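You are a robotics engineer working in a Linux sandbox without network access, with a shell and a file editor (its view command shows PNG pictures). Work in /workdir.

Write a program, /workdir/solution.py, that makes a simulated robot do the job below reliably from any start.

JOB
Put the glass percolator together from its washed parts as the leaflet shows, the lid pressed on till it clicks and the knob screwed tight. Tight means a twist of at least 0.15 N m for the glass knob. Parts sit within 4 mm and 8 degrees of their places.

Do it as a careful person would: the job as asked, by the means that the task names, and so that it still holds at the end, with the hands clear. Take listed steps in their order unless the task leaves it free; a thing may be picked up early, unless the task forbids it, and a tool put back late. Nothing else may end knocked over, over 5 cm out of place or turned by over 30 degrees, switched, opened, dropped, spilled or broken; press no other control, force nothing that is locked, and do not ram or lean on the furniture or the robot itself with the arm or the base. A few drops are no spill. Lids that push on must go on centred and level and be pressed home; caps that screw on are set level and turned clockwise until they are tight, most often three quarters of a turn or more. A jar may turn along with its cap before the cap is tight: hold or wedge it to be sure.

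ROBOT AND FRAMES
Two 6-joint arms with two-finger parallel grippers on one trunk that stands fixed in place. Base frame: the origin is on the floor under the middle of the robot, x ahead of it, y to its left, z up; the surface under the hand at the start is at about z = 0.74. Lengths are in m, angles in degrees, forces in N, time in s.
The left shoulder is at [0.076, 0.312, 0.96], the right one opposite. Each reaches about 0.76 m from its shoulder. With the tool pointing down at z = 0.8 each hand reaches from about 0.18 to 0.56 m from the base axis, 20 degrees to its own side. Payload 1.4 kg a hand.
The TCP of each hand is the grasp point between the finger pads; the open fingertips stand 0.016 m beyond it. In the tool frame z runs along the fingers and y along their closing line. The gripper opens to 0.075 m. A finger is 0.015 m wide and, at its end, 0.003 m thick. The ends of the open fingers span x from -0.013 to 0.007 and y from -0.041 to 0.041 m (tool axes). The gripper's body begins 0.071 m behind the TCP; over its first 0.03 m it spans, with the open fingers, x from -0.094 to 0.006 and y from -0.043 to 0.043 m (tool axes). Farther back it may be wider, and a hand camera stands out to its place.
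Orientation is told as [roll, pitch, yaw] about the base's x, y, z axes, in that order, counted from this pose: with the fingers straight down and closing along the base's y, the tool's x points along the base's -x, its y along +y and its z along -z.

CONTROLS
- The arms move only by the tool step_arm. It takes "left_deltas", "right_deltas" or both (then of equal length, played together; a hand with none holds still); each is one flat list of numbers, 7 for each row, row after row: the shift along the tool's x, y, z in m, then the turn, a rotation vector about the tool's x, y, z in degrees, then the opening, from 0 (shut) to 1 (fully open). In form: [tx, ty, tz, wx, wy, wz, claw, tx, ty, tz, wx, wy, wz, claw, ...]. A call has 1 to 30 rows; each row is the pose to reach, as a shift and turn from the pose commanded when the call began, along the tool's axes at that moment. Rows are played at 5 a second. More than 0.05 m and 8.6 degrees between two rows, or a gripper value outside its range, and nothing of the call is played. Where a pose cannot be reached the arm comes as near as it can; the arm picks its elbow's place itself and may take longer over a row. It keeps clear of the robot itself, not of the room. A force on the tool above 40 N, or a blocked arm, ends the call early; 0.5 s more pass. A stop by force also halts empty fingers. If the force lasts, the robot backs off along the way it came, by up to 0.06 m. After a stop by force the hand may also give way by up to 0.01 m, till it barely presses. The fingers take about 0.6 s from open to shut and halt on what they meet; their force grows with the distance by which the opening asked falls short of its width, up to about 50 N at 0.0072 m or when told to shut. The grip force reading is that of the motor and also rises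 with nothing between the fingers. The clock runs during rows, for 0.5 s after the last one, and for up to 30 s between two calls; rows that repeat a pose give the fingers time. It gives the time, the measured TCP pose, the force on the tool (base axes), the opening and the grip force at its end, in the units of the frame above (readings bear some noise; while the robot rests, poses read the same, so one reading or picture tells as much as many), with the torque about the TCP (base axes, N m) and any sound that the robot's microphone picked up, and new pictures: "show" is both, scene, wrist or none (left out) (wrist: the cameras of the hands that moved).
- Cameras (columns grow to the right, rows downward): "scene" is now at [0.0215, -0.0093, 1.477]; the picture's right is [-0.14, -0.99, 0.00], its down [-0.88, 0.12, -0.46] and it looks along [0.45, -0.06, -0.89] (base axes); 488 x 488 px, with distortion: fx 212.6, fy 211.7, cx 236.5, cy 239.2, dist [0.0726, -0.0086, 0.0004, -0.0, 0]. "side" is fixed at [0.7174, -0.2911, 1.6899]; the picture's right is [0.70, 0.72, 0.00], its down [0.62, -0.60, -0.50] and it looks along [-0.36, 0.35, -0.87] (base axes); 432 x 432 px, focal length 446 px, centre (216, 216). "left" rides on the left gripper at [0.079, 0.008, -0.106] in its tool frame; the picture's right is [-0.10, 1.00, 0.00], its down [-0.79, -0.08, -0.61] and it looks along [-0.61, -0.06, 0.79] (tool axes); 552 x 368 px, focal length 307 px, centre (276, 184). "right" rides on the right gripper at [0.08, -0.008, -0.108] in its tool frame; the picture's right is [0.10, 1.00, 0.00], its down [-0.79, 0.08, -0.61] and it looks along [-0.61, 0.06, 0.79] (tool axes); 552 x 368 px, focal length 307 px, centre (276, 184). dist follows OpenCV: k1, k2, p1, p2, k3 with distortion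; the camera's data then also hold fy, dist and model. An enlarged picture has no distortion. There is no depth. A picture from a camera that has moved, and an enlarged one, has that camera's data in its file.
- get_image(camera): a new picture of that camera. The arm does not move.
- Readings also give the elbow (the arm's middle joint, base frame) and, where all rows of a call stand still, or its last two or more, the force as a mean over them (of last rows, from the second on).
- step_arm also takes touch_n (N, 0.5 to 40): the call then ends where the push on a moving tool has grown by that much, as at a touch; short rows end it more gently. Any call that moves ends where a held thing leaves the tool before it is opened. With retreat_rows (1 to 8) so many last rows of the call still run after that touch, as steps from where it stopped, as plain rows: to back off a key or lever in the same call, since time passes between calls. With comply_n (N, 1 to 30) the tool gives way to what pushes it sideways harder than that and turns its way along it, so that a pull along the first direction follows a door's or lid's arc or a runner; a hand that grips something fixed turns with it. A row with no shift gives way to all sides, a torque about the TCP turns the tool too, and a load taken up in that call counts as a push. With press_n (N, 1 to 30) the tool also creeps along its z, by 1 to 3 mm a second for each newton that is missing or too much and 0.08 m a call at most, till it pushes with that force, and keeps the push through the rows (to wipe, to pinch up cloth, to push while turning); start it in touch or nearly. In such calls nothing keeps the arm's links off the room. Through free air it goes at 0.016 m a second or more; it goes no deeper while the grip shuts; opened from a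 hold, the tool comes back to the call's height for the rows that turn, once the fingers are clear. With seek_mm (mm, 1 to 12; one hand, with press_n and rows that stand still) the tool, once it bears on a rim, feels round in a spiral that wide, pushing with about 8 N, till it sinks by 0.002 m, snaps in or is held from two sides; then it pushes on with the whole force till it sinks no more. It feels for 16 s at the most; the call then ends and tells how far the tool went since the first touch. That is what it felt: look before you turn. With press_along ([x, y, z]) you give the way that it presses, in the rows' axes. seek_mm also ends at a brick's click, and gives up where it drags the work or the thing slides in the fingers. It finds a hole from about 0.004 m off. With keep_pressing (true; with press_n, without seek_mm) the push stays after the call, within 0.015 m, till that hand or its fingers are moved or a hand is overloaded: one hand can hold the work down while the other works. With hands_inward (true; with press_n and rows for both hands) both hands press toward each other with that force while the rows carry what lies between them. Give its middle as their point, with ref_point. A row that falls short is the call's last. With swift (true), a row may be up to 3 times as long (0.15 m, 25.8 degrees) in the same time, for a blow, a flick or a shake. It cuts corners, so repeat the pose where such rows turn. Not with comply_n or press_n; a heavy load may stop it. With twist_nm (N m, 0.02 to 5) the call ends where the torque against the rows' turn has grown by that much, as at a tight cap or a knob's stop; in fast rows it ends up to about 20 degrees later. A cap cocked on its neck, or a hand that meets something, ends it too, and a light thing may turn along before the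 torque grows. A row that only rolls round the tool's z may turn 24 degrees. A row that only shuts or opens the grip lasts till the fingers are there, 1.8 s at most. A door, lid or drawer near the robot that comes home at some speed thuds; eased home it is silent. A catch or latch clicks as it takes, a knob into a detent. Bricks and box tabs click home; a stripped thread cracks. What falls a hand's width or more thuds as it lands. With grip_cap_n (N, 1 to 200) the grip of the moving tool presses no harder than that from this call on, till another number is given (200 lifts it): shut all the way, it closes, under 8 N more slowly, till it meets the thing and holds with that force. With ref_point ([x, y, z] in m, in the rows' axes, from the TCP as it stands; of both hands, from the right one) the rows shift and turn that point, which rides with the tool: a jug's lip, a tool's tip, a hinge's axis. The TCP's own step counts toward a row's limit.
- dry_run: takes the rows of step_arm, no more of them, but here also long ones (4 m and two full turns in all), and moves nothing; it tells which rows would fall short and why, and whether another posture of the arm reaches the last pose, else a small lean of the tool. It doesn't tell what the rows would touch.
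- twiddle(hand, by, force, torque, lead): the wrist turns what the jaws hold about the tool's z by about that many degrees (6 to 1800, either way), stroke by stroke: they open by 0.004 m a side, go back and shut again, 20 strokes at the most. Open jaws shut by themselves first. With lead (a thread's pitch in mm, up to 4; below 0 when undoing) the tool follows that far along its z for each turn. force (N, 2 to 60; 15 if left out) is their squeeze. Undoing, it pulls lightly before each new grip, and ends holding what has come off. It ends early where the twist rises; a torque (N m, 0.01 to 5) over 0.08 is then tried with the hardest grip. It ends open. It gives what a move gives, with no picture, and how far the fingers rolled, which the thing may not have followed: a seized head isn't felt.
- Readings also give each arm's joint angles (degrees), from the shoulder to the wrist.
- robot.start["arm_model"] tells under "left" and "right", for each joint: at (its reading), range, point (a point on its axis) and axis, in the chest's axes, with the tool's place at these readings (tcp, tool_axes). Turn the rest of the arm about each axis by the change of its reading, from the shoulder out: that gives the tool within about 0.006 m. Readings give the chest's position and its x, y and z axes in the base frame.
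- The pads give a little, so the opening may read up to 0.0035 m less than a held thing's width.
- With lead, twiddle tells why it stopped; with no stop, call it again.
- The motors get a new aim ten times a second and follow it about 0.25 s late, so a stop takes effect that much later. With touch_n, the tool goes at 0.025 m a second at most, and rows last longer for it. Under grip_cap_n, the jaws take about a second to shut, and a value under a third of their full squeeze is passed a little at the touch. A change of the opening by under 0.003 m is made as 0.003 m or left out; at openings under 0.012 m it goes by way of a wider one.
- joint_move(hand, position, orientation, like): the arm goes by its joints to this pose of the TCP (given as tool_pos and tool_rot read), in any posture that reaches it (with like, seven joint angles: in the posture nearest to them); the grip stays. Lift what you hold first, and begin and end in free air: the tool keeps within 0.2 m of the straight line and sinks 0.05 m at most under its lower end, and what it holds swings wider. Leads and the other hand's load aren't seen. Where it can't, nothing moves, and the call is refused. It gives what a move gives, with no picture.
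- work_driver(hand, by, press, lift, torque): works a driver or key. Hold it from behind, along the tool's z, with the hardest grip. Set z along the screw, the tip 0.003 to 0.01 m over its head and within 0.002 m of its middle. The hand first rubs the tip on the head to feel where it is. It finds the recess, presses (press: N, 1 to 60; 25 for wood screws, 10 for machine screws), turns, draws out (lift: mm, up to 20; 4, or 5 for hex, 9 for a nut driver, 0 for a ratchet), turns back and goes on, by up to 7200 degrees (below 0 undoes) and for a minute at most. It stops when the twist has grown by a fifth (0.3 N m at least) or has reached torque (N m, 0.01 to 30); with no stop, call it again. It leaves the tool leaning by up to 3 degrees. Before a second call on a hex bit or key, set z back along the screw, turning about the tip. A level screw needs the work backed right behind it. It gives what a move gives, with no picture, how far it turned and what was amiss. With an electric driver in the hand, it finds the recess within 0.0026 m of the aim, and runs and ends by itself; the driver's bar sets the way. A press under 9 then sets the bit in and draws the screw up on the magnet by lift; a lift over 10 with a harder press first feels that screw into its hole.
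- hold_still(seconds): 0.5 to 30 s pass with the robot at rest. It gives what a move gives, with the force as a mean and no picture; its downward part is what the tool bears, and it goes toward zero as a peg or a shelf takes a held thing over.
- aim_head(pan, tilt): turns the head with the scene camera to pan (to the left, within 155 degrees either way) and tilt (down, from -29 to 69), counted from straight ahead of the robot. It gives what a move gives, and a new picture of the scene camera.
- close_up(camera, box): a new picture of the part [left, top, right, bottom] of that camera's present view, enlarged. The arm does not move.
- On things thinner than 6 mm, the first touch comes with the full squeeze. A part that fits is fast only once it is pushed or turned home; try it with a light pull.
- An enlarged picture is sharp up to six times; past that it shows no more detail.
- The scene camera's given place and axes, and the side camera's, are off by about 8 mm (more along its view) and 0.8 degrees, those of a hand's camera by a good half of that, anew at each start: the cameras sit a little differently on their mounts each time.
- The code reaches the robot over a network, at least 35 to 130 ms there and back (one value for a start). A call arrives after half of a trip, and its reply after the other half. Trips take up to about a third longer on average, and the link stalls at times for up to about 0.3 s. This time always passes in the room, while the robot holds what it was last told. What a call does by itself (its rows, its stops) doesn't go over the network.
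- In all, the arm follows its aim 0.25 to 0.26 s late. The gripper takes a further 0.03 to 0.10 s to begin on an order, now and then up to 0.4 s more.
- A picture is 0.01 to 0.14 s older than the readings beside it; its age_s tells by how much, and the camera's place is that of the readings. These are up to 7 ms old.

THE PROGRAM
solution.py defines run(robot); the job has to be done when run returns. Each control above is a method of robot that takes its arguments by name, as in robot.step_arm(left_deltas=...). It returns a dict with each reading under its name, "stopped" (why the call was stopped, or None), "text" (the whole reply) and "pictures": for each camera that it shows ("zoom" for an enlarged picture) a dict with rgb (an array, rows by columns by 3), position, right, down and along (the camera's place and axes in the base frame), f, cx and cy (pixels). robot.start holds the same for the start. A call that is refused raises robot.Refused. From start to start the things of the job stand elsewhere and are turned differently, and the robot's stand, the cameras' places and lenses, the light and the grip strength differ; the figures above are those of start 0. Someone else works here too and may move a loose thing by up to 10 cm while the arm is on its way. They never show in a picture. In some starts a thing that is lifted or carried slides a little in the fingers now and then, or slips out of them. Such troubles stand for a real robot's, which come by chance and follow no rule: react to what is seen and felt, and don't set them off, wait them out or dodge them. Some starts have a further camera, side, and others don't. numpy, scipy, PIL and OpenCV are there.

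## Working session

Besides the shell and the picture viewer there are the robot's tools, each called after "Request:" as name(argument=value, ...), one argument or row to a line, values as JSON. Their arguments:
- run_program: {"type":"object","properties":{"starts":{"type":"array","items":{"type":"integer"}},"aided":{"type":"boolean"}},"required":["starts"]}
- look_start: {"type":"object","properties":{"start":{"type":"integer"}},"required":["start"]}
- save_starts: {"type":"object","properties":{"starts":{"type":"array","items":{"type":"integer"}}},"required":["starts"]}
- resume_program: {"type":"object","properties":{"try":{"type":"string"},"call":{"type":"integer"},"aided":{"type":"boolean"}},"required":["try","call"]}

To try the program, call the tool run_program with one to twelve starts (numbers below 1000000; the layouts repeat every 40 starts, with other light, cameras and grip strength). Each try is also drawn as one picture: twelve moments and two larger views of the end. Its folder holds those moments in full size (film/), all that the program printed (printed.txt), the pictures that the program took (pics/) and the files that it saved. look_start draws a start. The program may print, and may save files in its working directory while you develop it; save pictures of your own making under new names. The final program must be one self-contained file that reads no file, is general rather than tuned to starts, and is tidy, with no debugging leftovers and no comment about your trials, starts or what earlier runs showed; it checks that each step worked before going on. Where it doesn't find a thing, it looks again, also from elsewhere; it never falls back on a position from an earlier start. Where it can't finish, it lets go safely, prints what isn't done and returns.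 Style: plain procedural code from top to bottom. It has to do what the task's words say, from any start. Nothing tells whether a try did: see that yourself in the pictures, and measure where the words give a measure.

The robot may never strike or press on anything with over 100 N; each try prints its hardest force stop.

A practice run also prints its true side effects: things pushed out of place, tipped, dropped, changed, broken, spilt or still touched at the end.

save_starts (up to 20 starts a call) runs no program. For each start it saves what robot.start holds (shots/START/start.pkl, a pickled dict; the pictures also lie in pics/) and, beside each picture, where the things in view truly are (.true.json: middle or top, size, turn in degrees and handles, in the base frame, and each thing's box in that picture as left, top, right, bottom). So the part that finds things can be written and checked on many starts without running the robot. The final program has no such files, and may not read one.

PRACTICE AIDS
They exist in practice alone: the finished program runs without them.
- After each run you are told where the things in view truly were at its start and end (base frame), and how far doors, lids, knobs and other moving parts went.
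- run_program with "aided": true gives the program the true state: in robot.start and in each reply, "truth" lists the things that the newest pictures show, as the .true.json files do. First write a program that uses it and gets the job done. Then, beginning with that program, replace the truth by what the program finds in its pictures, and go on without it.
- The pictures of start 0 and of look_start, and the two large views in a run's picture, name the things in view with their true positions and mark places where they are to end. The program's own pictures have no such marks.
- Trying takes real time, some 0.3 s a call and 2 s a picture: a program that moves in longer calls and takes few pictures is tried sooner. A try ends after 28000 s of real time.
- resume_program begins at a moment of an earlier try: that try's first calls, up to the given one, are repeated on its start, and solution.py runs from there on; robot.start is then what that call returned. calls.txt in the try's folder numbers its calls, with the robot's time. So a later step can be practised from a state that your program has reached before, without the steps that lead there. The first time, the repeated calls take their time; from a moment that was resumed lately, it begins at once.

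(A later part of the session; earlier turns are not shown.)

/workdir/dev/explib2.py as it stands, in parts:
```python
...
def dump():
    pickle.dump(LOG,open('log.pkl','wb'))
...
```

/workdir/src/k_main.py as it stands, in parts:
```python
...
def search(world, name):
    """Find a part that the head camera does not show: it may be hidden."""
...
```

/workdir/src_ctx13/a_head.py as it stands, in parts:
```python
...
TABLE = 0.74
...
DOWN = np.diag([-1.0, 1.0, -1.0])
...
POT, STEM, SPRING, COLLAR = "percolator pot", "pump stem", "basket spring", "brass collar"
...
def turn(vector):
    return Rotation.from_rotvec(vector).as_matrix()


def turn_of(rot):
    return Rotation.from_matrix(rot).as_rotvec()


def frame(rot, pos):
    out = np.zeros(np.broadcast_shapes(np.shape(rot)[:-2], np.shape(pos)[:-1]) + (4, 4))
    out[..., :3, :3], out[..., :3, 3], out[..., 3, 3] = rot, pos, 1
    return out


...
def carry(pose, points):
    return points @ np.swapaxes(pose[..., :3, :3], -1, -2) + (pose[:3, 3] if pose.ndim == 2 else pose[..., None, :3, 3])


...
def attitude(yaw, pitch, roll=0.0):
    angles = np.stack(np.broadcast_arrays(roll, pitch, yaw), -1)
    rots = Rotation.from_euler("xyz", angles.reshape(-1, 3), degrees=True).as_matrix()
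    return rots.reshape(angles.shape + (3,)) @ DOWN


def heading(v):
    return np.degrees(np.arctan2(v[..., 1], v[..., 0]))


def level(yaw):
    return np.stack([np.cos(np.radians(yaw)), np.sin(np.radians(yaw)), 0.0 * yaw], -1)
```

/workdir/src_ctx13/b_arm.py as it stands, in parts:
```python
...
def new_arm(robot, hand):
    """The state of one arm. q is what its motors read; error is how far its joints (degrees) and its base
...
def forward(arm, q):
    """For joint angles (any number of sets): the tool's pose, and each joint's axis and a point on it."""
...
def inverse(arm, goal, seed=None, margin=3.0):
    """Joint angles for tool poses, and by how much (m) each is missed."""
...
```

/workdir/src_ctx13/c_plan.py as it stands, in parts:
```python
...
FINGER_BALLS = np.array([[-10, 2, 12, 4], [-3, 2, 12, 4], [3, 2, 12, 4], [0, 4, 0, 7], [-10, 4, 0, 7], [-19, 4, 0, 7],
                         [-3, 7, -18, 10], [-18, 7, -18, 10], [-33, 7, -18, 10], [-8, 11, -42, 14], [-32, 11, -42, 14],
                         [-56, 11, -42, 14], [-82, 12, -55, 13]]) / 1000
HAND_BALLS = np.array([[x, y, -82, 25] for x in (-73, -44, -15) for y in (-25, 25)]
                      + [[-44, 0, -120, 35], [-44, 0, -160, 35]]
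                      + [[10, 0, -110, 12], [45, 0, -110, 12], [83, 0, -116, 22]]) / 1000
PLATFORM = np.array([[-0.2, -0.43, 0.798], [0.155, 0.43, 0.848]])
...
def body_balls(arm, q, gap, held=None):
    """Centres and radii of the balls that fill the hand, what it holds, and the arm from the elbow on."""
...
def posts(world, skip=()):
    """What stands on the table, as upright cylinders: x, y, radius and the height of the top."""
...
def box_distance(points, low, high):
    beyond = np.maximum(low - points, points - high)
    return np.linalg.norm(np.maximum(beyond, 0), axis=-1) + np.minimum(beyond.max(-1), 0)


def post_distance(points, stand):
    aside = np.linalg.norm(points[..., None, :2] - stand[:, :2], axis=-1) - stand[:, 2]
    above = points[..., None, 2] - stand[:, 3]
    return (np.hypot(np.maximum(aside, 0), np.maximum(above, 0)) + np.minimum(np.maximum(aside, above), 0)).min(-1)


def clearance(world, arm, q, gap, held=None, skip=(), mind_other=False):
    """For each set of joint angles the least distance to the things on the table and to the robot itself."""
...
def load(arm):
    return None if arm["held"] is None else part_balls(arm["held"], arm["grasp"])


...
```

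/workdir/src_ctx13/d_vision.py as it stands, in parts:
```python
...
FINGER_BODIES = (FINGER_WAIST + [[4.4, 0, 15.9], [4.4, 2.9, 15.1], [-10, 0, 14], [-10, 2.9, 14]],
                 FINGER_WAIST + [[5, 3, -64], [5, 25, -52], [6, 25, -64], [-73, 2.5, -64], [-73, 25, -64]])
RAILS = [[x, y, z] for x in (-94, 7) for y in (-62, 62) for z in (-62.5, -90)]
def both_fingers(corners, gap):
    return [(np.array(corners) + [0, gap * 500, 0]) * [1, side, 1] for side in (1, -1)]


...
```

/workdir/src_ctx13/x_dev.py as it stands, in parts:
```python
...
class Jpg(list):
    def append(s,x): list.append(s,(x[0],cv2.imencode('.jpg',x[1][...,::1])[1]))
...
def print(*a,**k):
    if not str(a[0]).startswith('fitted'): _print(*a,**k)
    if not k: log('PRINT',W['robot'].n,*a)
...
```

```bash
cd /workdir; cat dev/t5.py | head -30; cat > dev/t15.py <<'E'
from t5 import *
w=pickle.load(open('/workdir/runs/074_start32/state_104.pkl','rb'))[0]
print({n:p[:3,3].round(3) for n,p in w['parts'].items()}, heading(w['parts'][POT][:3,0]))
top=np.array([0.185,-0.021,0.749])
corners = np.vstack(both_fingers(FINGER_BODIES[0][4:], 0)) / 1000
R=np.array(RAILS)/1000
edge=np.vstack([np.linspace(R[i],R[j],8) for i in range(8) for j in range(i) if (R[i]!=R[j]).sum()==1])
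for arm in w['arms'].values():
    print(arm['hand'],arm['drift'][:3,3].round(4),arm['error'].round(1))
    G=np.array([(l,t,y) for l in range(0,56,5) for t in range(0,360,15) for y in range(-180,180,10)],float)
    rots=turn(level(G[:,1]-90)*np.radians(G[:,:1]))@attitude(G[:,2],0)
    weights = np.exp(-rots[:, 2] @ corners.T / 0.001); tips = weights @ corners / weights.sum(1, keepdims=True)
    goals = frame(rots, top - (rots @ tips[..., None])[..., 0])
    E=carry(goals,edge)
    rp=box_distance(carry(np.linalg.inv(arm['drift']),E),*PLATFORM).min(-1); rq=post_distance(E,posts(w,(COLLAR,))).min(-1); rt_=E[...,2].min(-1)-TABLE
    ok=(rp>0.005)&(rq>0.0)&(rt_>0.005)
    q,miss=inverse(arm,goals[ok]); idx=np.flatnonzero(ok)[miss<0.001]; q=q[miss<0.001]
    c,r=body_balls(arm,q,0.0); own=carry(np.linalg.inv(arm['drift']),c)
    pl=(box_distance(own,*PLATFORM)-r).min(-1); po=(post_distance(c,posts(w,(COLLAR,)))-r).min(-1); al=clearance(w,arm,q,0.0,None,(COLLAR,))
    sc=np.minimum.reduce([pl-0.016,po,al,rq[idx],rp[idx]-0.01,rt_[idx]])
    for k in np.argsort(-sc)[:14]: print(G[idx[k]],'score %.0f plat %.0f pot %.0f all %.0f | rails plat %.0f pot %.0f table %.0f'%tuple(1000*x for x in (sc[k],pl[k],po[k],al[k],rp[idx[k]],rq[idx[k]],rt_[idx[k]])),q[k].round(0))
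E
cd dev; python3 t15.py
```

```text
from rt import *
from PIL import Image
import rt
def shot_of(run,n):
    calls=[int(l.split()[0]) for l in open('/workdir/runs/%s/calls.txt'%run) if 'close_up' in l]
    fs=sorted(glob.glob('/workdir/runs/%s/pics/*_zoom.json'%run),key=lambda f:int(os.path.basename(f).split('_')[0])); calls=calls[len(calls)-len(fs):]
    f=fs[calls.index(n)]; d=json.load(open(f)); d['rgb']=np.array(Image.open(f[:-4]+'png').convert('RGB')); return d
def moves(run):
    out=[]
    for l in open('/workdir/runs/%s/moves.txt'%run):
        m=re.match(r'(\d+) (\w) (\S+) .* q \[(.*?)\]',l); out.append((int(m[1]),{'l':'left','r':'right'}[m[2]],m[3],np.array(m[4].split(),float)))
    return out
def arm_at(run,n,gap):
    st=sorted((int(re.findall(r'state_(\d+)',f)[0]),f) for f in glob.glob('/workdir/runs/%s/state_*.pkl'%run))
    w,tr,_,_=pickle.load(open([f for k,f in st if k<=n][-1],'rb'))
    mv=[m for m in moves(run) if m[0]<n][-1]; arm=w['arms'][mv[1]]; arm['q']=mv[3]; arm['opening']=gap
    return w,tr,arm
def overlay(m,pose,pic,txt):
    pts,uv,normal,seen=outline(m,pose,pic); seen&=in_view(pic,pts,uv); im=(255*(pic["rgb"]/255.)**0.8).astype(np.uint8)
    if seen.any():
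        off,st=edge_offsets(pic,uv[seen],normal[seen],2)
        for (u,v),o,s in zip(uv[seen],off,st): cv2.circle(im,(int(u*16),int(v*16)),18,(0,255,0) if s>0.4 and abs(o)<1 else (255,0,255),-1,cv2.LINE_AA,4)
    im=np.ascontiguousarray(im[::-1,::-1]); cv2.putText(im,txt,(4,18),0,0.6,(255,255,0),2); return im
def rests(name,pic,at,aside=0.03):
    out=[]
    for tilt in (0,*TIPPED[name][0]):
        yaws=range(0,180 if name==SPRING else 360,5 if name==STEM else 10)
        poses=[resting(name,at,yaw,tilt) for yaw in (yaws if tilt%180 else [0])]
        if name==SPRING: poses=[e for p in poses for e in spun(p,(0,90,180,270))]
        out.append((tilt,locate(MODELS[name],poses,pic,aside,0 if tilt%180 else 0.02,12 if tilt%180 else 4,spin=30 if name==SPRING else 0.01)))
{'percolator pot': array([ 0.32, -0.04,  0.74]), 'sealing ring': array([0.24, 0.26, 0.76]), 'coffee basket': array([ 0.47, -0.02,  0.74]), 'pot lid': array([ 0.29, -0.27,  0.74]), 'mesh filter': array([ 0.43, -0.13,  0.74]), 'glass knob': array([ 0.62, -0.18,  0.74]), 'spreader plate': array([0.44, 0.31, 0.74])} 99.0
left [ 0.03 -0.01 -0.01] [-0.2  0.   0.   4.3  1.1 -1.6 -0.2 -1.1  9.2 -3.4 -5.3]
[  35.  180. -150.] score -26 plat -10 pot -23 all -26 | rails plat 10 pot 5 table 54 [ 61.  46.  94.  59.  59. -94.]
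[  45.  165. -150.] score -27 plat -6 pot -27 all -27 | rails plat 10 pot 5 table 33 [ 61.  62.  71.  83.  59. -99.]
[  35.  180. -160.] score -28 plat -12 pot -19 all -28 | rails plat 10 pot 12 table 60 [  61.   44.   97.   58.   59. -104.]
[  40.  195. -160.] score -28 plat -6 pot -28 all -28 | rails plat 9 pot 0 table 64 [  57.   40.  106.   49.   51. -108.]
[  40.  180. -150.] score -29 plat -3 pot -29 all -29 | rails plat 17 pot 0 table 48 [ 60.  50.  90.  64.  56. -98.]
[  35.  180. -170.] score -29 plat -12 pot -29 all -29 | rails plat 10 pot 18 table 65 [  61.   43.   99.   57.   59. -115.]
[  30.  180. -140.] score -30 plat -13 pot -30 all -30 | rails plat 6 pot 1 table 56 [ 63.  45.  95.  55.  63. -80.]
[  45.  165. -160.] score -33 plat -5 pot -33 all -33 | rails plat 9 pot 9 table 38 [  61.   60.   74.   82.   59. -109.]
[  40.  180. -160.] score -34 plat -4 pot -34 all -34 | rails plat 17 pot 6 table 54 [  59.   48.   93.   64.   56. -108.]
[  30.  180. -160.] score -35 plat -19 pot -23 all -35 | rails plat 7 pot 19 table 65 [  63.   41.  100.   53.   63. -100.]
[ 40. 270. -10.] score -40 plat -24 pot 2 all -40 | rails plat 6 pot 2 table 30 [ 52.  27. 147. -27.  66.  50.]
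[  45.  180. -160.] score -42 plat 3 pot -42 all -42 | rails plat 24 pot 1 table 48 [  58.   52.   88.   69.   53. -112.]
right [ 0.01  0.   -0.01] [ 0.   0.   0.   0.1 -0.   0.  -0.  -0.9 -0.9  0.1 -8.5]
[ 30. 180. 110.] score -2 plat 14 pot -2 all -2 | rails plat 13 pot 4 table 47 [ 58.  45.  97.  55.  64. -56.]
[ 35. 165. 120.] score -5 plat 14 pot -5 all -5 | rails plat 18 pot 1 table 47 [ 55.  40. 106.  49.  57. -70.]
[ 35. 180. 110.] score -7 plat 21 pot -7 all -7 | rails plat 20 pot 2 table 40 [ 56.  48.  93.  60.  61. -59.]
[ 35. 150. 130.] score -10 plat 6 pot -3 all -10 | rails plat 7 pot 1 table 60 [ 53.  31. 119.  35.  55. -78.]
[ 30. 165. 120.] score -10 plat 6 pot 2 all -10 | rails plat 11 pot 5 table 54 [ 57.  37. 109.  45.  61. -66.]
[ 25. 180. 110.] score -10 plat 6 pot 4 all -10 | rails plat 7 pot 8 table 55 [ 60.  42. 101.  51.  68. -53.]
[ 10. 315. -10.] score -11 plat 5 pot -1 all -11 | rails plat 5 pot 1 table 79 [ 63.  30. 118.  36.  99.  73.]
[10. 30.  0.] score -11 plat 5 pot -3 all -11 | rails plat 12 pot 0 table 80 [ 61.  23. 129.  20.  94.  61.]
[ 35. 165. 130.] score -11 plat 7 pot -11 all -11 | rails plat 16 pot 9 table 52 [ 55.  38. 108.  48.  57. -79.]
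[ 10. 345.   0.] score -13 plat 3 pot 0 all -13 | rails plat 11 pot 1 table 83 [ 63.  27. 122.  30.  99.  63.]
[10. 15.  0.] score -13 plat 3 pot -1 all -13 | rails plat 11 pot 1 table 83 [ 62.  24. 127.  23.  96.  62.]
[10.  0.  0.] score -13 plat 3 pot 0 all -13 | rails plat 11 pot 2 table 85 [ 63.  25. 125.  26.  98.  63.]
[ 30. 180. 120.] score -13 plat 5 pot -13 all -13 | rails plat 13 pot 11 table 50 [ 59.  43.  99.  55.  64. -65.]
[ 40. 150. 140.] score -15 plat 7 pot -15 all -15 | rails plat 10 pot 4 table 60 [ 51.  32. 120.  37.  50. -92.]
```

```bash
cd /workdir; cat dev/build.sh; cat > src/x_t.py <<'E'
import pickle
def run(robot):
    arm=new_arm(robot,'right'); out=[]
    P0=forward(arm,arm['q'])[0]
    rng=np.random.default_rng(0); first=True
    G=[(30,180,110),(20,180,67),(28,180,82),(10,0,0),(20,180,0),(0,0,0),(0,0,90),(25,270,90),(30,240,90),(30,90,90),(45,90,90),(35,120,110)]
    G=[(*g,c) for g in G for c in (0,1)]+[(rng.uniform(0,45),rng.uniform(60,300),rng.uniform(-40,150),rng.choice([0,0.5,1])) for _ in range(150)]
    for l,t,y,claw in G:
        rot=turn(level(t-90)*np.radians(l))@attitude(y,0)
        xs=np.linspace(0.25,0.142,28)
        poses=np.array([frame(rot,np.array([0.28,-0.06,0.92])),frame(rot,np.array([0.26,-0.06,0.765]))]+[frame(rot,np.array([x,-0.06,0.765])) for x in xs])
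        q,miss=inverse(arm,poses)
        if miss[:20].max()>0.001: continue
        steps=np.linalg.inv(P0)@poses
        rows=np.c_[steps[:,:3,3],np.degrees(turn_of(steps[:,:3,:3])),np.full(len(steps),claw)]
        try: r=robot.dry_run(right_deltas=rows.ravel().tolist())
        except robot.Refused as e: print('refused',e); continue
        if first: print(r['text']); first=False
        out.append((l,t,y,claw,poses,q,r['text']))
    pickle.dump((arm|{'robot':None,'reply':None},out),open('cal.pkl','wb')); print(len(out))
E
dev/build.sh a_head.py b_arm.py x_t.py
```

```text
#!/bin/bash
# build.sh part1 part2 ... : concatenates src files into solution.py
cd /workdir/src; cat "$@" > /workdir/solution.py; python3 -c "import ast;ast.parse(open('/workdir/solution.py').read())"
```

Request:
run_program(
  starts=[32],
  aided=true,
)

```text
start 32: the program ran to its end; ended at 18 s after 97 calls; force stops 0; side effects: none; picture: runs/076_start32/film.png
truly, at the start (base frame, m): percolator pot middle [0.318, -0.036, 0.806], turned 91.0 degrees; pump stem middle [0.404, 0.142, 0.811], turned -138.0 degrees; basket spring middle [0.385, 0.317, 0.749], turned -78.0 degrees; coffee basket middle [0.473, -0.031, 0.758], turned -11.0 degrees; mesh filter middle [0.44, -0.142, 0.75], turned 137.0 degrees; spreader plate middle [0.45, 0.315, 0.748], turned -82.0 degrees; sealing ring middle [0.241, 0.261, 0.762], turned -124.0 degrees; pot lid middle [0.29, -0.277, 0.756], turned -125.0 degrees; glass knob middle [0.635, -0.191, 0.754], turned -36.0 degrees; draining board middle [0.269, 0.302, 0.75], turned -124.0 degrees
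truly, at the end (base frame, m): percolator pot middle [0.318, -0.036, 0.806], turned 91.0 degrees; pump stem middle [0.404, 0.142, 0.811], turned -138.0 degrees; basket spring middle [0.385, 0.317, 0.749], turned -78.0 degrees; coffee basket middle [0.473, -0.031, 0.758], turned -11.0 degrees; mesh filter middle [0.44, -0.142, 0.75], turned 137.0 degrees; spreader plate middle [0.45, 0.315, 0.748], turned -82.0 degrees; sealing ring middle [0.241, 0.261, 0.762], turned -124.0 degrees; pot lid middle [0.29, -0.277, 0.756], turned -125.0 degrees; glass knob middle [0.635, -0.191, 0.754], turned -36.0 degrees; draining board middle [0.269, 0.302, 0.75], turned -124.0 degrees
right hand would fall short: row 16, 17, 18, 19, 20, 21, 22, 23, 24, 25, 26, 27, 28, 29, 30 (row 16: the arm would meet the robot's body; short by 0.005 m and 0.0 degrees; no clear posture reaches the last pose from here)
97
```

```bash
cd /workdir/dev; cat > t16.py <<'E'
from t5 import *
arm,out=pickle.load(open('/workdir/runs/076_start32/cal.pkl','rb'))
rows=[]
for l,t,y,claw,poses,q,text in out:
    m=re.search(r'short: row (\d+).*?\((.*?)\)',text)
    if not m: print('%3d %3d %3d %.1f none'%(l,t,y,claw)); continue
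    k=int(m[1])-1
    if k<3 or 'body' not in m[2]: print('%3d %3d %3d %.1f'%(l,t,y,claw),k,m[2][:90]); continue
    c,r=body_balls(arm,(q[k]+q[k-1])/2,0.0); d=box_distance(c,*PLATFORM)-r; j=d.argmin()
    c2,r2=body_balls(arm,(q[k]+q[k-1])/2,0.075); d2=box_distance(c2,*PLATFORM)-r2
    print('%3d %3d %3d %.1f x=%.3f ball %2d d %.0f | open %.0f'%(l,t,y,claw,poses[k][0,3],j,1000*d[j],1000*d2.min()),m[2][m[2].find('short'):][:36]); rows.append((l,t,y,claw,poses[k],poses[k-1]))
pickle.dump(rows,open('/workdir/tmp/cal_rows.pkl','wb'))
E
python3 t16.py
```

```text
 20 180  67 0.0 x=0.198 ball 31 d 32 | open 4 short by 0.005 m and 0.0 degrees; no
 20 180  67 1.0 x=0.198 ball 31 d 32 | open 4 short by 0.005 m and 0.0 degrees; no
 10   0   0 0.0 1 row 2: the arm would meet the robot's body; short by 0.006 m and 0.0 degrees; no clear pos
 10   0   0 1.0 1 row 2: the arm would meet the robot's body; short by 0.006 m and 0.0 degrees; no clear pos
 20 180   0 0.0 x=0.154 ball 22 d 9 | open 9 short by 0.006 m and 0.0 degrees; no
 20 180   0 1.0 x=0.154 ball 22 d 9 | open 9 short by 0.006 m and 0.0 degrees; no
  0   0   0 0.0 x=0.166 ball 30 d 3 | open 3 short by 0.005 m and 0.0 degrees; no
  0   0   0 1.0 x=0.166 ball 30 d 3 | open 3 short by 0.005 m and 0.0 degrees; no
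  0   0  90 0.0 x=0.222 ball 27 d 19 | open 6 short by 0.005 m and 0.0 degrees; no
  0   0  90 1.0 x=0.222 ball 27 d 19 | open 6 short by 0.005 m and 0.0 degrees; no
 35 120 110 0.0 x=0.222 ball 27 d 33 | open 8 short by 0.004 m and 0.0 degrees; no
 35 120 110 1.0 x=0.222 ball 27 d 33 | open 8 short by 0.004 m and 0.0 degrees; no
 28 124 -32 0.0 x=0.186 ball 30 d 28 | open 11 short by 0.004 m and 0.0 degrees; no
  0 265 -33 1.0 x=0.198 ball 36 d 11 | open 11 short by 0.004 m and 0.0 degrees; no
 13 161 -34 0.5 x=0.186 ball 30 d 24 | open 7 short by 0.006 m and 0.0 degrees; no
  5 220  82 0.0 x=0.218 ball 31 d 23 | open 7 short by 0.005 m and 0.0 degrees; no
 17 299 146 0.5 1 row 2: the arm would meet the robot's body; short by 0.063 m and 0.0 degrees; no clear pos
  6 233  59 0.5 x=0.214 ball 31 d 27 | open 12 short by 0.004 m and 0.0 degrees; no
 13 176 129 0.0 2 row 3: the arm would meet the robot's body; short by 0.004 m and 0.0 degrees; no clear pos
 16 197  21 1.0 x=0.178 ball  6 d 24 | open 12 short by 0.003 m and 0.0 degrees; no
 26 141  34 0.0 x=0.182 ball 36 d 9 | open 6 short by 0.005 m and 0.0 degrees; no
 10 209 -24 1.0 x=0.182 ball 36 d 18 | open 9 short by 0.004 m and 0.0 degrees; no
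  2 140 -11 1.0 x=0.174 ball 30 d 9 | open 7 short by 0.007 m and 0.0 degrees; no
 18 107 -22 0.0 x=0.186 ball 35 d 19 | open 12 short by 0.003 m and 0.0 degrees; no
 26 131  87 1.0 x=0.202 ball 31 d 26 | open 2 short by 0.007 m and 0.0 degrees; no
 42 147 -19 0.0 x=0.162 ball 19 d 19 | open 10 short by 0.004 m and 0.0 degrees; no
 22 162  77 1.0 x=0.198 ball 31 d 31 | open 2 short by 0.005 m and 0.0 degrees; no
  5 234 136 1.0 1 row 2: the arm would meet the robot's body; short by 0.04 m and 0.0 degrees; no clear post
 24 166 136 1.0 x=0.234 ball 12 d 29 | open 6 short by 0.007 m and 0.0 degrees; no
  3 142  41 1.0 x=0.202 ball 36 d 12 | open 10 short by 0.006 m and 0.0 degrees; no
 25 122   5 1.0 x=0.166 ball 35 d 13 | open 7 short by 0.004 m and 0.0 degrees; no
 39 114 -16 1.0 x=0.166 ball 35 d 8 | open 8 short by 0.005 m and 0.0 degrees; no
 25 129  38 0.5 x=0.194 ball 36 d 2 | open 2 short by 0.004 m and 0.0 degrees; no
 28 290  30 1.0 x=0.202 ball 36 d 4 | open 4 short by 0.004 m and 0.0 degrees; no
 18 278 -31 0.0 2 row 3: the arm would meet the robot's body; short by 0.005 m and 0.0 degrees; no clear pos
 16  78  83 0.0 x=0.226 ball 31 d 20 | open 9 short by 0.004 m and 0.0 degrees; no
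 12 228 139 1.0 1 row 2: the arm would meet the robot's body; short by 0.027 m and 0.0 degrees; no clear pos
 19 177 145 1.0 x=0.246 ball 12 d 28 | open 8 short by 0.005 m and 0.0 degrees; no
 13 124 123 1.0 2 row 3: the arm would meet the robot's body; short by 0.008 m and 0.0 degrees; no clear pos
 14 103 127 1.0 1 row 2: the arm would meet the robot's body; short by 0.028 m and 0.0 degrees; no clear pos
  6 220  95 1.0 x=0.226 ball 27 d 23 | open 7 short by 0.005 m and 0.0 degrees; no
 17 278  66 0.0 x=0.222 ball 31 d 23 | open 12 short by 0.004 m and 0.0 degrees; no
 26 106  59 1.0 x=0.210 ball 36 d 6 | open 6 short by 0.003 m and 0.0 degrees; no
  4 295  68 0.5 x=0.222 ball 31 d 24 | open 12 short by 0.004 m and 0.0 degrees; no
  0 245 145 0.5 1 row 2: the arm would meet the robot's body; short by 0.043 m and 0.0 degrees; no clear pos
 14 105  87 0.5 x=0.218 ball 31 d 21 | open 6 short by 0.006 m and 0.0 degrees; no
  8 198  74 1.0 x=0.214 ball 31 d 28 | open 9 short by 0.004 m and 0.0 degrees; no
  3 179 101 1.0 x=0.234 ball 27 d 22 | open 7 short by 0.006 m and 0.0 degrees; no
  7 153 -28 1.0 x=0.186 ball 30 d 20 | open 8 short by 0.006 m and 0.0 degrees; no
  3 154 125 1.0 1 row 2: the arm would meet the robot's body; short by 0.032 m and 0.0 degrees; no clear pos
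 21 279 105 1.0 2 row 3: the arm would meet the robot's body; short by 0.004 m and 0.0 degrees; no clear pos
  5  77 -26 1.0 x=0.194 ball 36 d 12 | open 12 short by 0.005 m and 0.0 degrees; no
 30 136  95 0.0 x=0.198 ball 31 d 26 | open -0 short by 0.006 m and 0.0 degrees; no
 20 181 110 0.0 x=0.222 ball 27 d 28 | open 6 short by 0.007 m and 0.0 degrees; no
 26 107 113 0.0 x=0.242 ball 27 d 29 | open 7 short by 0.006 m and 0.0 degrees; no
 21 297  -5 0.0 1 row 2: the arm would meet the robot's body; short by 0.016 m and 0.0 degrees; no clear pos
 37 151  21 0.0 x=0.170 ball 36 d 21 | open 8 short by 0.005 m and 0.0 degrees; no
 10 146  39 1.0 x=0.194 ball 36 d 14 | open 9 short by 0.006 m and 0.0 degrees; no
 24  87  37 0.0 x=0.242 ball 36 d -1 | open -1 short by 0.005 m and 0.0 degrees; no
 19 295 145 1.0 1 row 2: the arm would meet the robot's body; short by 0.065 m and 0.0 degrees; no clear pos
  3 174  41 0.5 x=0.202 ball 36 d 14 | open 11 short by 0.005 m and 0.0 degrees; no
 19 200 -16 0.0 x=0.170 ball 19 d 18 | open 6 short by 0.006 m and 0.0 degrees; no
 44 144  -7 0.0 x=0.146 ball 22 d 10 | open 8 short by 0.004 m and 0.0 degrees; no
  5 234  13 1.0 x=0.178 ball 31 d 14 | open 10 short by 0.004 m and 0.0 degrees; no
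  7 221  28 0.0 x=0.190 ball 36 d 21 | open 11 short by 0.004 m and 0.0 degrees; no
 14 286  -2 0.0 x=0.174 ball 36 d 0 | open 0 short by 0.005 m and 0.0 degrees; no
  1  99 127 0.5 1 row 2: the arm would meet the robot's body; short by 0.042 m and 0.0 degrees; no clear pos
  0 231  96 0.5 x=0.230 ball 27 d 20 | open 6 short by 0.006 m and 0.0 degrees; no
 25 154 148 0.0 x=0.238 ball 12 d 25 | open 6 short by 0.007 m and 0.0 degrees; no
  6 135  96 1.0 x=0.226 ball 27 d 22 | open 7 short by 0.005 m and 0.0 degrees; no
 40 142   5 1.0 x=0.158 ball  6 d 15 | open 8 short by 0.005 m and 0.0 degrees; no
  3  64  70 0.5 x=0.222 ball 31 d 24 | open 11 short by 0.004 m and 0.0 degrees; no
 17 115 102 0.5 x=0.230 ball 27 d 28 | open 7 short by 0.005 m and 0.0 degrees; no
 23 162 -32 0.0 x=0.182 ball 19 d 28 | open 10 short by 0.003 m and 0.0 degrees; no
 36 153  48 1.0 x=0.186 ball 36 d 28 | open 6 short by 0.005 m and 0.0 degrees; no
 17 108 138 1.0 1 row 2: the arm would meet the robot's body; short by 0.03 m and 0.0 degrees; no clear post
  0 137 148 0.0 1 row 2: the arm would meet the robot's body; short by 0.043 m and 0.0 degrees; no clear pos
 11 259  -7 1.0 x=0.170 ball 30 d 7 | open 7 short by 0.006 m and 0.0 degrees; no
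 25 296 119 0.0 1 row 2: the arm would meet the robot's body; short by 0.081 m and 0.0 degrees; no clear pos
 23 114 107 0.0 x=0.234 ball 27 d 31 | open 8 short by 0.005 m and 0.0 degrees; no
 10 226  92 0.0 x=0.218 ball 27 d 22 | open 5 short by 0.006 m and 0.0 degrees; no
  8 293  87 0.0 x=0.226 ball 31 d 19 | open 8 short by 0.005 m and 0.0 degrees; no
 11  97  95 1.0 x=0.230 ball 27 d 24 | open 9 short by 0.003 m and 0.0 degrees; no
 30 148  69 1.0 x=0.194 ball  6 d 36 | open 3 short by 0.005 m and 0.0 degrees; no
 25 284  33 0.5 x=0.202 ball 35 d 11 | open 11 short by 0.007 m and 0.0 degrees; no
  8 212 109 0.0 x=0.242 ball 27 d 26 | open 9 short by 0.004 m and 0.0 degrees; no
  8  88  56 0.5 x=0.214 ball 36 d 3 | open 3 short by 0.006 m and 0.0 degrees; no
 36 112 -25 0.5 x=0.178 ball 35 d 16 | open 15 short by 0.007 m and 0.0 degrees; no
  8  76 106 0.5 2 row 3: the arm would meet the robot's body; short by 0.005 m and 0.0 degrees; no clear pos
 36 155  15 0.0 x=0.166 ball  6 d 20 | open 9 short by 0.004 m and 0.0 degrees; no
 16 198  60 0.0 x=0.202 ball 31 d 32 | open 9 short by 0.003 m and 0.0 degrees; no
 15 212  88 0.5 x=0.206 ball 31 d 23 | open 2 short by 0.007 m and 0.0 degrees; no
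 15 132  63 1.0 x=0.206 ball 36 d 20 | open 8 short by 0.006 m and 0.0 degrees; no
 27 151  67 0.5 x=0.194 ball 31 d 35 | open 3 short by 0.006 m and 0.0 degrees; no
  0 175  -5 1.0 x=0.170 ball 30 d 5 | open 5 short by 0.006 m and 0.0 degrees; no
 22 104  16 0.5 x=0.230 ball 36 d 2 | open 2 short by 0.004 m and 0.0 degrees; no
  6  63  42 0.5 x=0.210 ball 36 d 2 | open 2 short by 0.004 m and 0.0 degrees; no
```

```bash
cd /workdir; cat > dev/t15.py <<'E'
from t5 import *
w=pickle.load(open('/workdir/runs/074_start32/state_104.pkl','rb'))[0]
w['parts'][POT]=frame(attitude(91,0)@DOWN.T,np.array([0.318,-0.048,0.74]))
R=np.array(RAILS)/1000
def edges(R): return np.vstack([np.linspace(R[i],R[j],8) for i in range(8) for j in range(i) if (R[i]!=R[j]).sum()==1])
G=np.array([(l,t,y) for l in range(0,56,5) for t in range(0,360,15) for y in range(-180,180,10)],float)
rots=turn(level(G[:,1]-90)*np.radians(G[:,:1]))@attitude(G[:,2],0)
for gap in (0,0.04,0.075):
  for side in ((0,) if gap==0 else (0,1)):
    fs=[f/1000 for f in both_fingers(FINGER_BODIES[0][4:], gap)]
    corners=np.vstack(fs) if gap==0 else fs[side]
    weights = np.exp(-rots[:, 2] @ corners.T / 0.001); tips = weights @ corners / weights.sum(1, keepdims=True)
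    res=[]
    for dx in (-0.005,0,0.005):
        top=np.array([0.185+dx,-0.021,0.749])
        goals = frame(rots, top - (rots @ tips[..., None])[..., 0])
        Rr=R.copy(); Rr[:,1]=np.sign(Rr[:,1])*max(0.043,0.062-gap/2)
        E=carry(goals,edges(Rr)); rq=post_distance(E,posts(w,(COLLAR,))).min(-1); rt_=E[...,2].min(-1)-TABLE
        low=carry(goals,np.vstack(fs))[...,2].min(-1)-TABLE
        fb=np.vstack([(FINGER_BALLS+[0,0.0375,0,0])*[1,s,1,1] for s in (1,-1)]+[HAND_BALLS])
        pl=(box_distance(carry(goals,fb[:,:3]),*PLATFORM)-fb[:,3]).min(-1)-0.008
        fb=np.vstack([(FINGER_BALLS+[0,gap/2,0,0])*[1,s,1,1] for s in (1,-1)]+[HAND_BALLS[6:]])
        po=np.minimum(rq,(post_distance(carry(goals,fb[:,:3]),posts(w,(COLLAR,)))-fb[:,3]).min(-1))
        sc=np.minimum(pl,po); ok=(rt_>0.008)&(low>0.003)&(sc>-0.005)
        for arm in w['arms'].values():
            if not ok.any(): continue
            q,miss=inverse(arm,goals[ok])
            for k,qq in zip(np.flatnonzero(ok)[miss<0.001],q[miss<0.001]): res.append((sc[k],arm['hand'],dx,G[k],pl[k],po[k],qq))
    print('gap',gap,'side',side)
    for r in sorted(res,key=lambda r:-r[0])[:6]: print('  %.0f'%(1000*r[0]),r[1],r[2],r[3],'plat %.0f pot %.0f'%(1000*r[4],1000*r[5]),r[6].round(0))
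E
cd dev; python3 t15.py
```

```text
gap 0 side 0
  2 left 0 [ 35. 255.  30.] plat 2 pot 3 [ 50.  30. 143. -14.  61.  86.]
  2 right 0 [ 35. 255.  30.] plat 2 pot 3 [65. 63. 71. 81. 95. 36.]
  1 left -0.005 [ 35. 255.  20.] plat 1 pot 1 [ 51.  29. 143. -14.  62.  77.]
  1 right -0.005 [ 35. 255.  20.] plat 1 pot 1 [65. 62. 73. 80. 95. 46.]
  -0 left -0.005 [  5.  60. -10.] plat -0 pot -0 [ 66.  38. 106.  40.  93.  56.]
  -0 right -0.005 [  5.  60. -10.] plat -0 pot -0 [ 58.  25. 128.  23.  89.  68.]
gap 0.04 side 0
  5 left 0.005 [ 40. 270.  30.] plat 5 pot 7 [ 52.  28. 148. -29.  66.  89.]
  5 right 0.005 [ 40. 270.  30.] plat 5 pot 7 [ 66.  63.  71.  84. 104.  41.]
  4 left 0.005 [ 35. 270.  30.] plat 4 pot 8 [ 53.  26. 145. -20.  69.  89.]
  4 right 0.005 [ 35. 270.  30.] plat 4 pot 8 [ 66.  58.  78.  77. 103.  39.]
  4 left 0.005 [ 40. 240.  60.] plat 7 pot 4 [ 44.  37. 133.  -1.  51. 109.]
  4 left 0.005 [ 35. 240.  60.] plat 5 pot 4 [ 46.  35. 133.   2.  56. 110.]
gap 0.04 side 1
  4 left 0.005 [ 20. 210.  20.] plat 4 pot 4 [ 52.  35. 120.  29.  69.  72.]
  4 right 0.005 [ 20. 210.  20.] plat 4 pot 4 [59. 49. 91. 58. 80. 37.]
  2 left 0 [ 25. 210.  20.] plat 2 pot 3 [ 51.  36. 120.  28.  65.  70.]
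  2 right 0 [ 25. 210.  20.] plat 2 pot 3 [58. 53. 86. 63. 78. 36.]
  1 left -0.005 [  5. 240.  10.] plat 1 pot 1 [ 60.  29. 123.  26.  85.  70.]
  1 right -0.005 [  5. 240.  10.] plat 1 pot 1 [ 62.  37. 108.  41.  89.  52.]
gap 0.075 side 0
  2 right 0.005 [ 35. 270.  90.] plat 4 pot 2 [ 68.  67.  66.  81. 102. -19.]
  1 right 0.005 [ 30. 270.  90.] plat 3 pot 1 [ 67.  61.  73.  74. 101. -21.]
  1 left -0.005 [ 15. 285.   0.] plat 2 pot 1 [ 65.  29. 120.  16.  86.  65.]
  1 right -0.005 [ 15. 285.   0.] plat 2 pot 1 [ 61.  31. 115.  45.  99.  62.]
  0 left -0.005 [ 20. 285.   0.] plat 0 pot 3 [ 64.  26. 126.   9.  85.  65.]
  0 right -0.005 [ 20. 285.   0.] plat 0 pot 3 [ 63.  34. 111.  51. 102.  65.]
gap 0.075 side 1
  2 left -0.005 [ 10.  60. -10.] plat 2 pot 2 [ 65.  34. 111.  41.  97.  55.]
  2 right -0.005 [ 10.  60. -10.] plat 2 pot 2 [ 61.  26. 124.  21.  89.  71.]
  1 left 0.005 [ 25. 210.  20.] plat 1 pot 5 [ 49.  35. 124.  27.  65.  68.]
  1 right 0.005 [ 25. 210.  20.] plat 1 pot 5 [60. 56. 81. 65. 77. 37.]
  1 left -0.005 [ 20.  75. -10.] plat 3 pot 1 [ 67.  42.  98.  57. 101.  59.]
  1 right -0.005 [ 20.  75. -10.] plat 3 pot 1 [ 58.  20. 135.   6.  83.  69.]
```

```bash
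cd /workdir; ls dev shots; cat dev/rt.py; cat dev/t13.py | head -40; sed -n 180,358p src/g_pick.py
```

```text
dev:
an1.py
b.sh
b2.py
b3.py
b4.py
blk.py
build.sh
bundle.py
dry.py
dry2.py
e1.py
e7.py
e8.py
e9.py
ed.py
explib.py
explib2.py
final.py
finger.py
finger2.py
first.py
geo.py
kcal.py
kcal0.py
kin.py
lg.sh
lib.py
look.py
models.py
o1.py
o10.py
o11.py
o12.py
o13.py
o14.py
o2.py
o3.py
o4.py
o5.py
o6.py
o7.py
o8.py
o9.py
ov.py
plot.py
pv.py
r1.py
rt.py
show.py
sp1.py
sp2.py
sp3.py
sv.py
t1.py
t10.py
t11.py
t12.py
t13.py
t14.py
t15.py
t16.py
t2.py
t3.py
t4.py
t5.py
t6.py
t7.py
t8.py
t9.py
t_mount.py
t_truth.py
views.py
vis.py

shots:
0
1
10
11
12
13
14
15
16
17
18
19
2
20
21
22
23
24
25
26
27
3
4
5
6
7
8
9
from sv import *
use('j_route.py')
import sv
def note(*a,**k): global LAST; LAST=k
class R: pass
def make(s):
    r=R(); r.start=pickle.load(open('/workdir/shots/%d/start.pkl'%s,'rb')); T={}
    for f in glob.glob('/workdir/shots/%d/pics/*.true.json'%s):
        for t in json.load(open(f))['things']: T[t['name']]=t
    arms={h:new_arm(r,h) for h in HANDS}
    for h,o in zip(HANDS,HANDS[::-1]): arms[h]['other']=arms[o]; ready_arm(arms[h])
    if s in logs(): w=world_of(s)[0]
    else: w={'stack':{},'boxes':[],'spots':np.array([[x, y, TABLE] for x in np.arange(0.3, 0.55, 0.03) for y in np.arange(-0.48, 0.5, 0.03)])}
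    w['arms']=arms; w['margin']=0.016; w['failed']=[]; w['rough']=set(); w['not at']=[]; w['parts']={n:tpose(T,n) for n in SIZE}; w['board']=tpose(T,'draining board')
    if T[SPRING]['tilt']>45: w['parts'][SPRING]=resting(SPRING,np.r_[T[SPRING]['centre'][:2],TABLE],{22:35,26:135}[s],90)
    return w
if __name__=='__main__':
  if len(sys.argv)==1: print({n:[round(release_height(n,p),3) for p in PLACE_PITCHES] for n in ORDER[:6]})
  for s in (list(map(int,sys.argv[1:])) or range(28)):
    w=make(s); out=[]; t=time.time()
    for n in ORDER:
        o=n.split()[1][:3]+':'
        for k in range(4):
            try:
                mv=route(w,n)
                if mv is None:
                    arm,rot,tip,sh=drag_plan(w,n); o+='DRAG%s %s>'%({k:np.round(v*1.0,3) for k,v in LAST.items()},tip*1000); w['parts'][n]=shifted(w['parts'][n],sh); continue
                arm,yaw,pitch,goal=mv
            except Trouble as e: o+='FAIL'; break
            o+='%s%d(%.0f)'%(arm['hand'][0],pitch,LAST['cost'])
            if goal is None: break
            o+='>'
            w['parts'][n]=upright(goal[0]) if w['parts'][n][2,2]>0.9 or goal[2]!=pitch else resting(n,goal[0],goal[1],90)
        del w['parts'][n]; w['stack'][n]=np.eye(4); out.append(o)
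    print('%2d'%s,'%.0fs'%(time.time()-t),' '.join(out),flush=True)
from t5 import *
w,tr,_,_=pickle.load(open('/workdir/runs/074_start32/state_104.pkl','rb'))
at=np.array([0.182,-0.02,TABLE]); w['parts'][COLLAR]=upright(at); top=summit(COLLAR,upright(at))
corners = np.vstack(both_fingers(FINGER_BODIES[0][4:], 0)) / 1000
for h,arm in w['arms'].items():
    bearing=heading(top-arm['base']); print(h,bearing)
    Y,L,A=np.meshgrid(np.arange(-150,151,15.),np.arange(0,61,10.),np.arange(0,360,30.),indexing='ij')
    rots=(turn((level(bearing+A-90)*np.radians(L)[...,None]).reshape(-1,3))@attitude(bearing+Y,0).reshape(-1,3,3))
    weights = np.exp(-rots[:, 2] @ corners.T / 0.001); tips = weights @ corners / weights.sum(1, keepdims=True)
    goals = frame(rots, top - (rots @ tips[..., None])[..., 0])
    q,miss=inverse(arm,goals); ok=miss<0.001
    room=np.full(len(q),-9.); room[ok]=clearance(w,arm,q[ok],0.0,None,(COLLAR,))
    rails = carry(goals, np.array(RAILS) / 1000)[..., 2].min(1) - TABLE
    for i in np.argsort(-room)[:14]:
        s=''
        for sh in ([0.04,0,0],[0.03,0.03,0],[0.03,-0.03,0],[0.02,0.06,0],[0.02,-0.06,0],[0,0,0.04],[0.04,0,0.04],[0.02,0,0.04]):
            q2,m2=inverse(arm,shifted(goals[i],np.array(sh)),q[i]); s+=' %4d'%(1000*clearance(w,arm,q2,0,None,(COLLAR,)) if m2<0.001 else -99)
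        print('yaw',Y.ravel()[i],'lean',L.ravel()[i],'toward',A.ravel()[i],'room %.0f rails %.0f'%(1000*room[i],1000*rails[i]),s,q[i].round(0))
def reach(arm, goal, **options):
    """Move the tool in a straight line to that pose, or as near to it as the joints allow."""
    now = tool_pose(arm)
    share = np.linspace(0, 1, 2 + int(np.linalg.norm(goal[:3, 3] - now[:3, 3]) / 0.012))[1:, None]
    rots = turn(share * turn_of(goal[:3, :3] @ now[:3, :3].T)) @ now[:3, :3]
    line = frame(rots, now[:3, 3] + share * (goal[:3, 3] - now[:3, 3]))
    path, miss = inverse(arm, line, joints(arm), 1.0)
    if miss.max() > 0.015:
        raise Trouble("the %s hand does not reach so far" % arm["hand"])
    glide(arm, path, **options)


def rise(arm, by, **options):
    reach(arm, shifted(tool_pose(arm), UP * by), **options)


def settle(arm, point, goal, aside, deep):
    """Bring a point that rides with the tool to the goal, within so much aside and so much in height.
    It goes no deeper once the hand bears on something."""
    for _ in range(3):
        at = carry(tool_pose(arm), point)
        if arm["force"][2] > BEARING:
            goal = np.r_[goal[:2], max(goal[2], at[2] + 0.001)]
        if np.hypot(*(goal - at)[:2]) < aside and abs(goal[2] - at[2]) < deep:
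            break
        tolerance = np.array([aside * 80, deep * 110, 9, aside * 150, 9, 9])
        creep(arm, way_to(arm, point, goal, [0, 1, 3]), tolerance)


def look_swung(arm, name):
    """Find the held part where it has swung round in the fingers. The ring can also roll round its own wall."""
    m, angles = MODELS[name], np.radians(np.arange(-60, 61, 12))
    rots = turn([[roll, pitch, 0] for roll in (angles if name == RING else [0]) for pitch in angles])
    poses = tool_pose(arm) @ frame(rots, PAD - rots @ PAD) @ arm["grasp"]
    pic = snap(arm, carry(poses, m["at"][::20]).reshape(-1, 3), 0.005)
    return locate(m, poses, pic, 0.008, 0, 12, tilt=12, spin=20 if name == SPRING else 0.01)


def see_grip(arm):
    """See how the part lies in the fingers. Gives whether that is still about as it was gripped."""
    name, before = arm["held"], tool_pose(arm) @ arm["grasp"]
    if arm["opening"] < max(GRIP[name][0] * 0.6 - 0.002, SHUT):
        raise Trouble("the %s is not in the fingers" % name)
    found = look(arm, name, before, 0.004)
    if found[1] < GOOD[name] + 0.08:
        found = max(found, look(arm, name, before, 0.02), key=lambda x: x[1])
    if found[1] < GOOD[name] * 0.7:
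        found = look_swung(arm, name)
        if found[1] < GOOD[name]:
            return False
    arm["grasp"] = np.linalg.inv(tool_pose(arm)) @ found[0]
    return angle_between(found[0][:3, 2], before[:3, 2]) < 18


def check_grip(arm):
    arm["slipped"] = not see_grip(arm)
    if arm["slipped"]:
        raise Trouble("the %s has slipped in the fingers" % arm["held"])


def on_table(arm, name, pose):
    """A fit that puts the part well under the table's top has the wrong scale: bring it up along the line of sight."""
    under = TABLE - pose[2, 3] - lowest(name, pose[:3, :3])
    line = carry(pose, heart(name)) - carry(tool_pose(arm), arm["mount"][:3, 3])
    return shifted(pose, line * under / line[2]) if under > 0.011 else pose


def sight(world, arm, name):
    """Find the part from where the hand is about to take it, and note where it stands or lies."""
    pose, rough = world["parts"][name], name in world["rough"]
    aside = unsure(arm, pose[:3, 3]) + 0.008 * rough
    seen, score, cov = look(arm, name, pose, aside)
    may_lie = name in TIPPED and (rough or name == world["handled"] or not standing(pose))
    at, eye = carry(pose, heart(name)), carry(tool_pose(arm), arm["mount"][:3, 3])
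    for window in (aside, 0.006) if may_lie and score < GOOD[name] + 0.22 else ():
        # First a wide look, then a close one at the best find.
        tipped = look_tipped(arm, name, np.r_[at[:2], rests_on(world, None, at)], window)
        seen, score, cov = tipped if tipped[1] > score + 0.03 else (seen, score, cov)
        line = carry(seen, heart(name)) - eye
        at = eye + line * (at[2] - eye[2]) / line[2]
    if score < GOOD[name]:
        world["not at"].append((name, pose[:3, 3]))
        del world["parts"][name]
        distrust(arm)
        raise Trouble("the %s is not where it was" % name)
    if min(seen[2, 2], pose[2, 2]) > 0.98:
        seen = learn(arm, seen, cov, pose[:3, 3], 12 if rough else 3)
    world["parts"][name] = on_table(arm, name, seen)
    world["rough"].discard(name)
    return world["parts"][name]


def sight_again(arm, name, pose):
    """Find the part from close by. Near the robot its platform may hide half of it."""
    seen, score, _ = look(arm, name, pose, 0.006)
    if score < GOOD[name] + 0.15:
        wider = look(arm, name, pose, 0.015)
        seen, score, _ = wider if wider[1] > score + 0.03 else (seen, score, _)
    if score < GOOD[name] * (0.85 if pose[0, 3] > 0.24 else 0.35):
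        raise Trouble("the %s is not under the hand" % name)
    # A weak fit that is far off is worth less than what was seen before.
    far = np.linalg.norm(carry(seen - pose, heart(name))) > 0.007
    return pose if far and score < GOOD[name] else on_table(arm, name, seen)


def grip(arm, name, pose):
    """Shut the fingers on the part that is at this pose. They draw it to their middle."""
    set_gap(arm, 0, grip_cap_n=GRIP[name][2])
    send(arm, [arm["aim"]] * 3)
    grasp = np.linalg.inv(tool_pose(arm)) @ pose
    centring = RING_WALL * (name == RING) - carry(grasp, UP * (GRIP[name][1] + 0.006))[1]
    arm["held"], arm["grasp"] = name, shifted(grasp, [0, centring, 0])


def pick(world, arm, name, yaw, pitch):
    """Take the part and lift it. Gives False, with nothing touched, if it turns out to lie otherwise than was thought,
    or too far away."""
    before = world["parts"][name]
    at, gap = foot(name, before, yaw), wide_gap(name, standing(before))
    above = shifted(grip_pose(name, at, yaw, pitch), stand_off(name, at))
    points, wider = carry(before, MODELS[name]["at"][::9]), min(gap + 0.015, FULL_GAP)
    world["failed"].append((arm["hand"], yaw, pitch))
    travel(world, arm, vantage(world, arm, [above], points, unsure(arm, at) / 2, wider), wider)
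    seen = sight(world, arm, name)
    if standing(seen) != standing(before) or not standing(seen) and angle_between(seen[:3, 2], before[:3, 2]) > 30:
        world["failed"].pop()
        return False
    if 0.25 < np.hypot(*seen[:2, 2]) and not standing(seen):
        yaw += (heading(seen[:3, 2]) - yaw + 90) % 180 - 90
    goal = grip_pose(name, foot(name, seen, yaw), yaw, pitch)
    if inverse(arm, goal, joints(arm), 1.0)[1] > 0.002:
        return False
    above = shifted(goal, stand_off(name, at))
    if np.linalg.norm(above - tool_pose(arm)) > 0.2 or np.hypot(*(above - tool_pose(arm))[:2, 3]) > 0.015:
        reach(arm, above)
    for height in (SIZE[name][1] - GRIP[name][1] + 0.005 if standing(seen) else 0.02, 0):
        goal = shifted(grip_pose(name, foot(name, seen, yaw), yaw, pitch), UP * height)
        reach(arm, goal, gap=gap, pace=0.5, free=height > 0)
        if height == 0:
            settle(arm, PAD, carry(goal, PAD), 0.001, 0.003)
        seen = sight_again(arm, name, seen)
    goal = grip_pose(name, foot(name, seen, yaw), yaw, pitch)
    settle(arm, PAD, carry(goal, PAD), 0.001 if name == RING else 0.0015, 0.0015)
    grip(arm, name, seen)
    del world["parts"][name]
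    world["not at"], world["over pot"], world["handled"] = [], None, name
    rise(arm, 0.015, pace=0.5)
    reach(arm, shifted(goal, stand_off(name, at)))
    arm["slipped"] = not see_grip(arm)
    world["failed"] = world["failed"][-1:] if arm["slipped"] else []
    return True


def let_go(arm, gap):
    set_gap(arm, gap)
    arm["held"], arm["slipped"] = None, False


def put_down(world, arm, at, yaw, pitch):
    """Set the held part on the table at that point."""
    name, rot = arm["held"], attitude(yaw, pitch)
    axis = rot @ arm["grasp"][:3, 2]
    if abs(axis[2]) > 0.8:
        askew = turn_of(swing(axis, UP * np.sign(axis[2])))
        rot = turn(askew * min(1, np.radians(5) / np.linalg.norm(askew))) @ rot
    held = frame(rot, np.zeros(3)) @ arm["grasp"]
    low = min(held[2, 3] + lowest(name, held[:3, :3]), (FINGER_OUTLINE @ rot[2]).min() / 1000)
    goal = frame(rot, at - np.r_[carry(held, heart(name))[:2], low])
    travel(world, arm, inverse(arm, shifted(goal, UP * 0.03))[0])
    reach(arm, shifted(goal, UP * -0.003), pace=0.3, free=False)
    note("down", name)
    held = tool_pose(arm) @ arm["grasp"]
    let_go(arm, min(arm["opening"] + (0.014 if name in (BASKET, RING) else 0.02), FULL_GAP))
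    tilt = min(angle_between(held[:3, 2], way) for way in ((UP, -UP) if name in (SPRING, COLLAR) else (UP,)))
    rest = 0 if name not in TIPPED or tilt < TIPPED[name][3] + 10 else TIPPED[name][0][0]
    world["parts"][name] = resting(name, np.r_[carry(held, heart(name))[:2], TABLE], heading(held[:3, 2]), rest)
    world["rough"].add(name)
    world["over pot"] = None
    rise(arm, max(0.04, TABLE + max(SIZE[name]) + 0.035 - tool_pose(arm)[2, 3]), pace=0.5)
```

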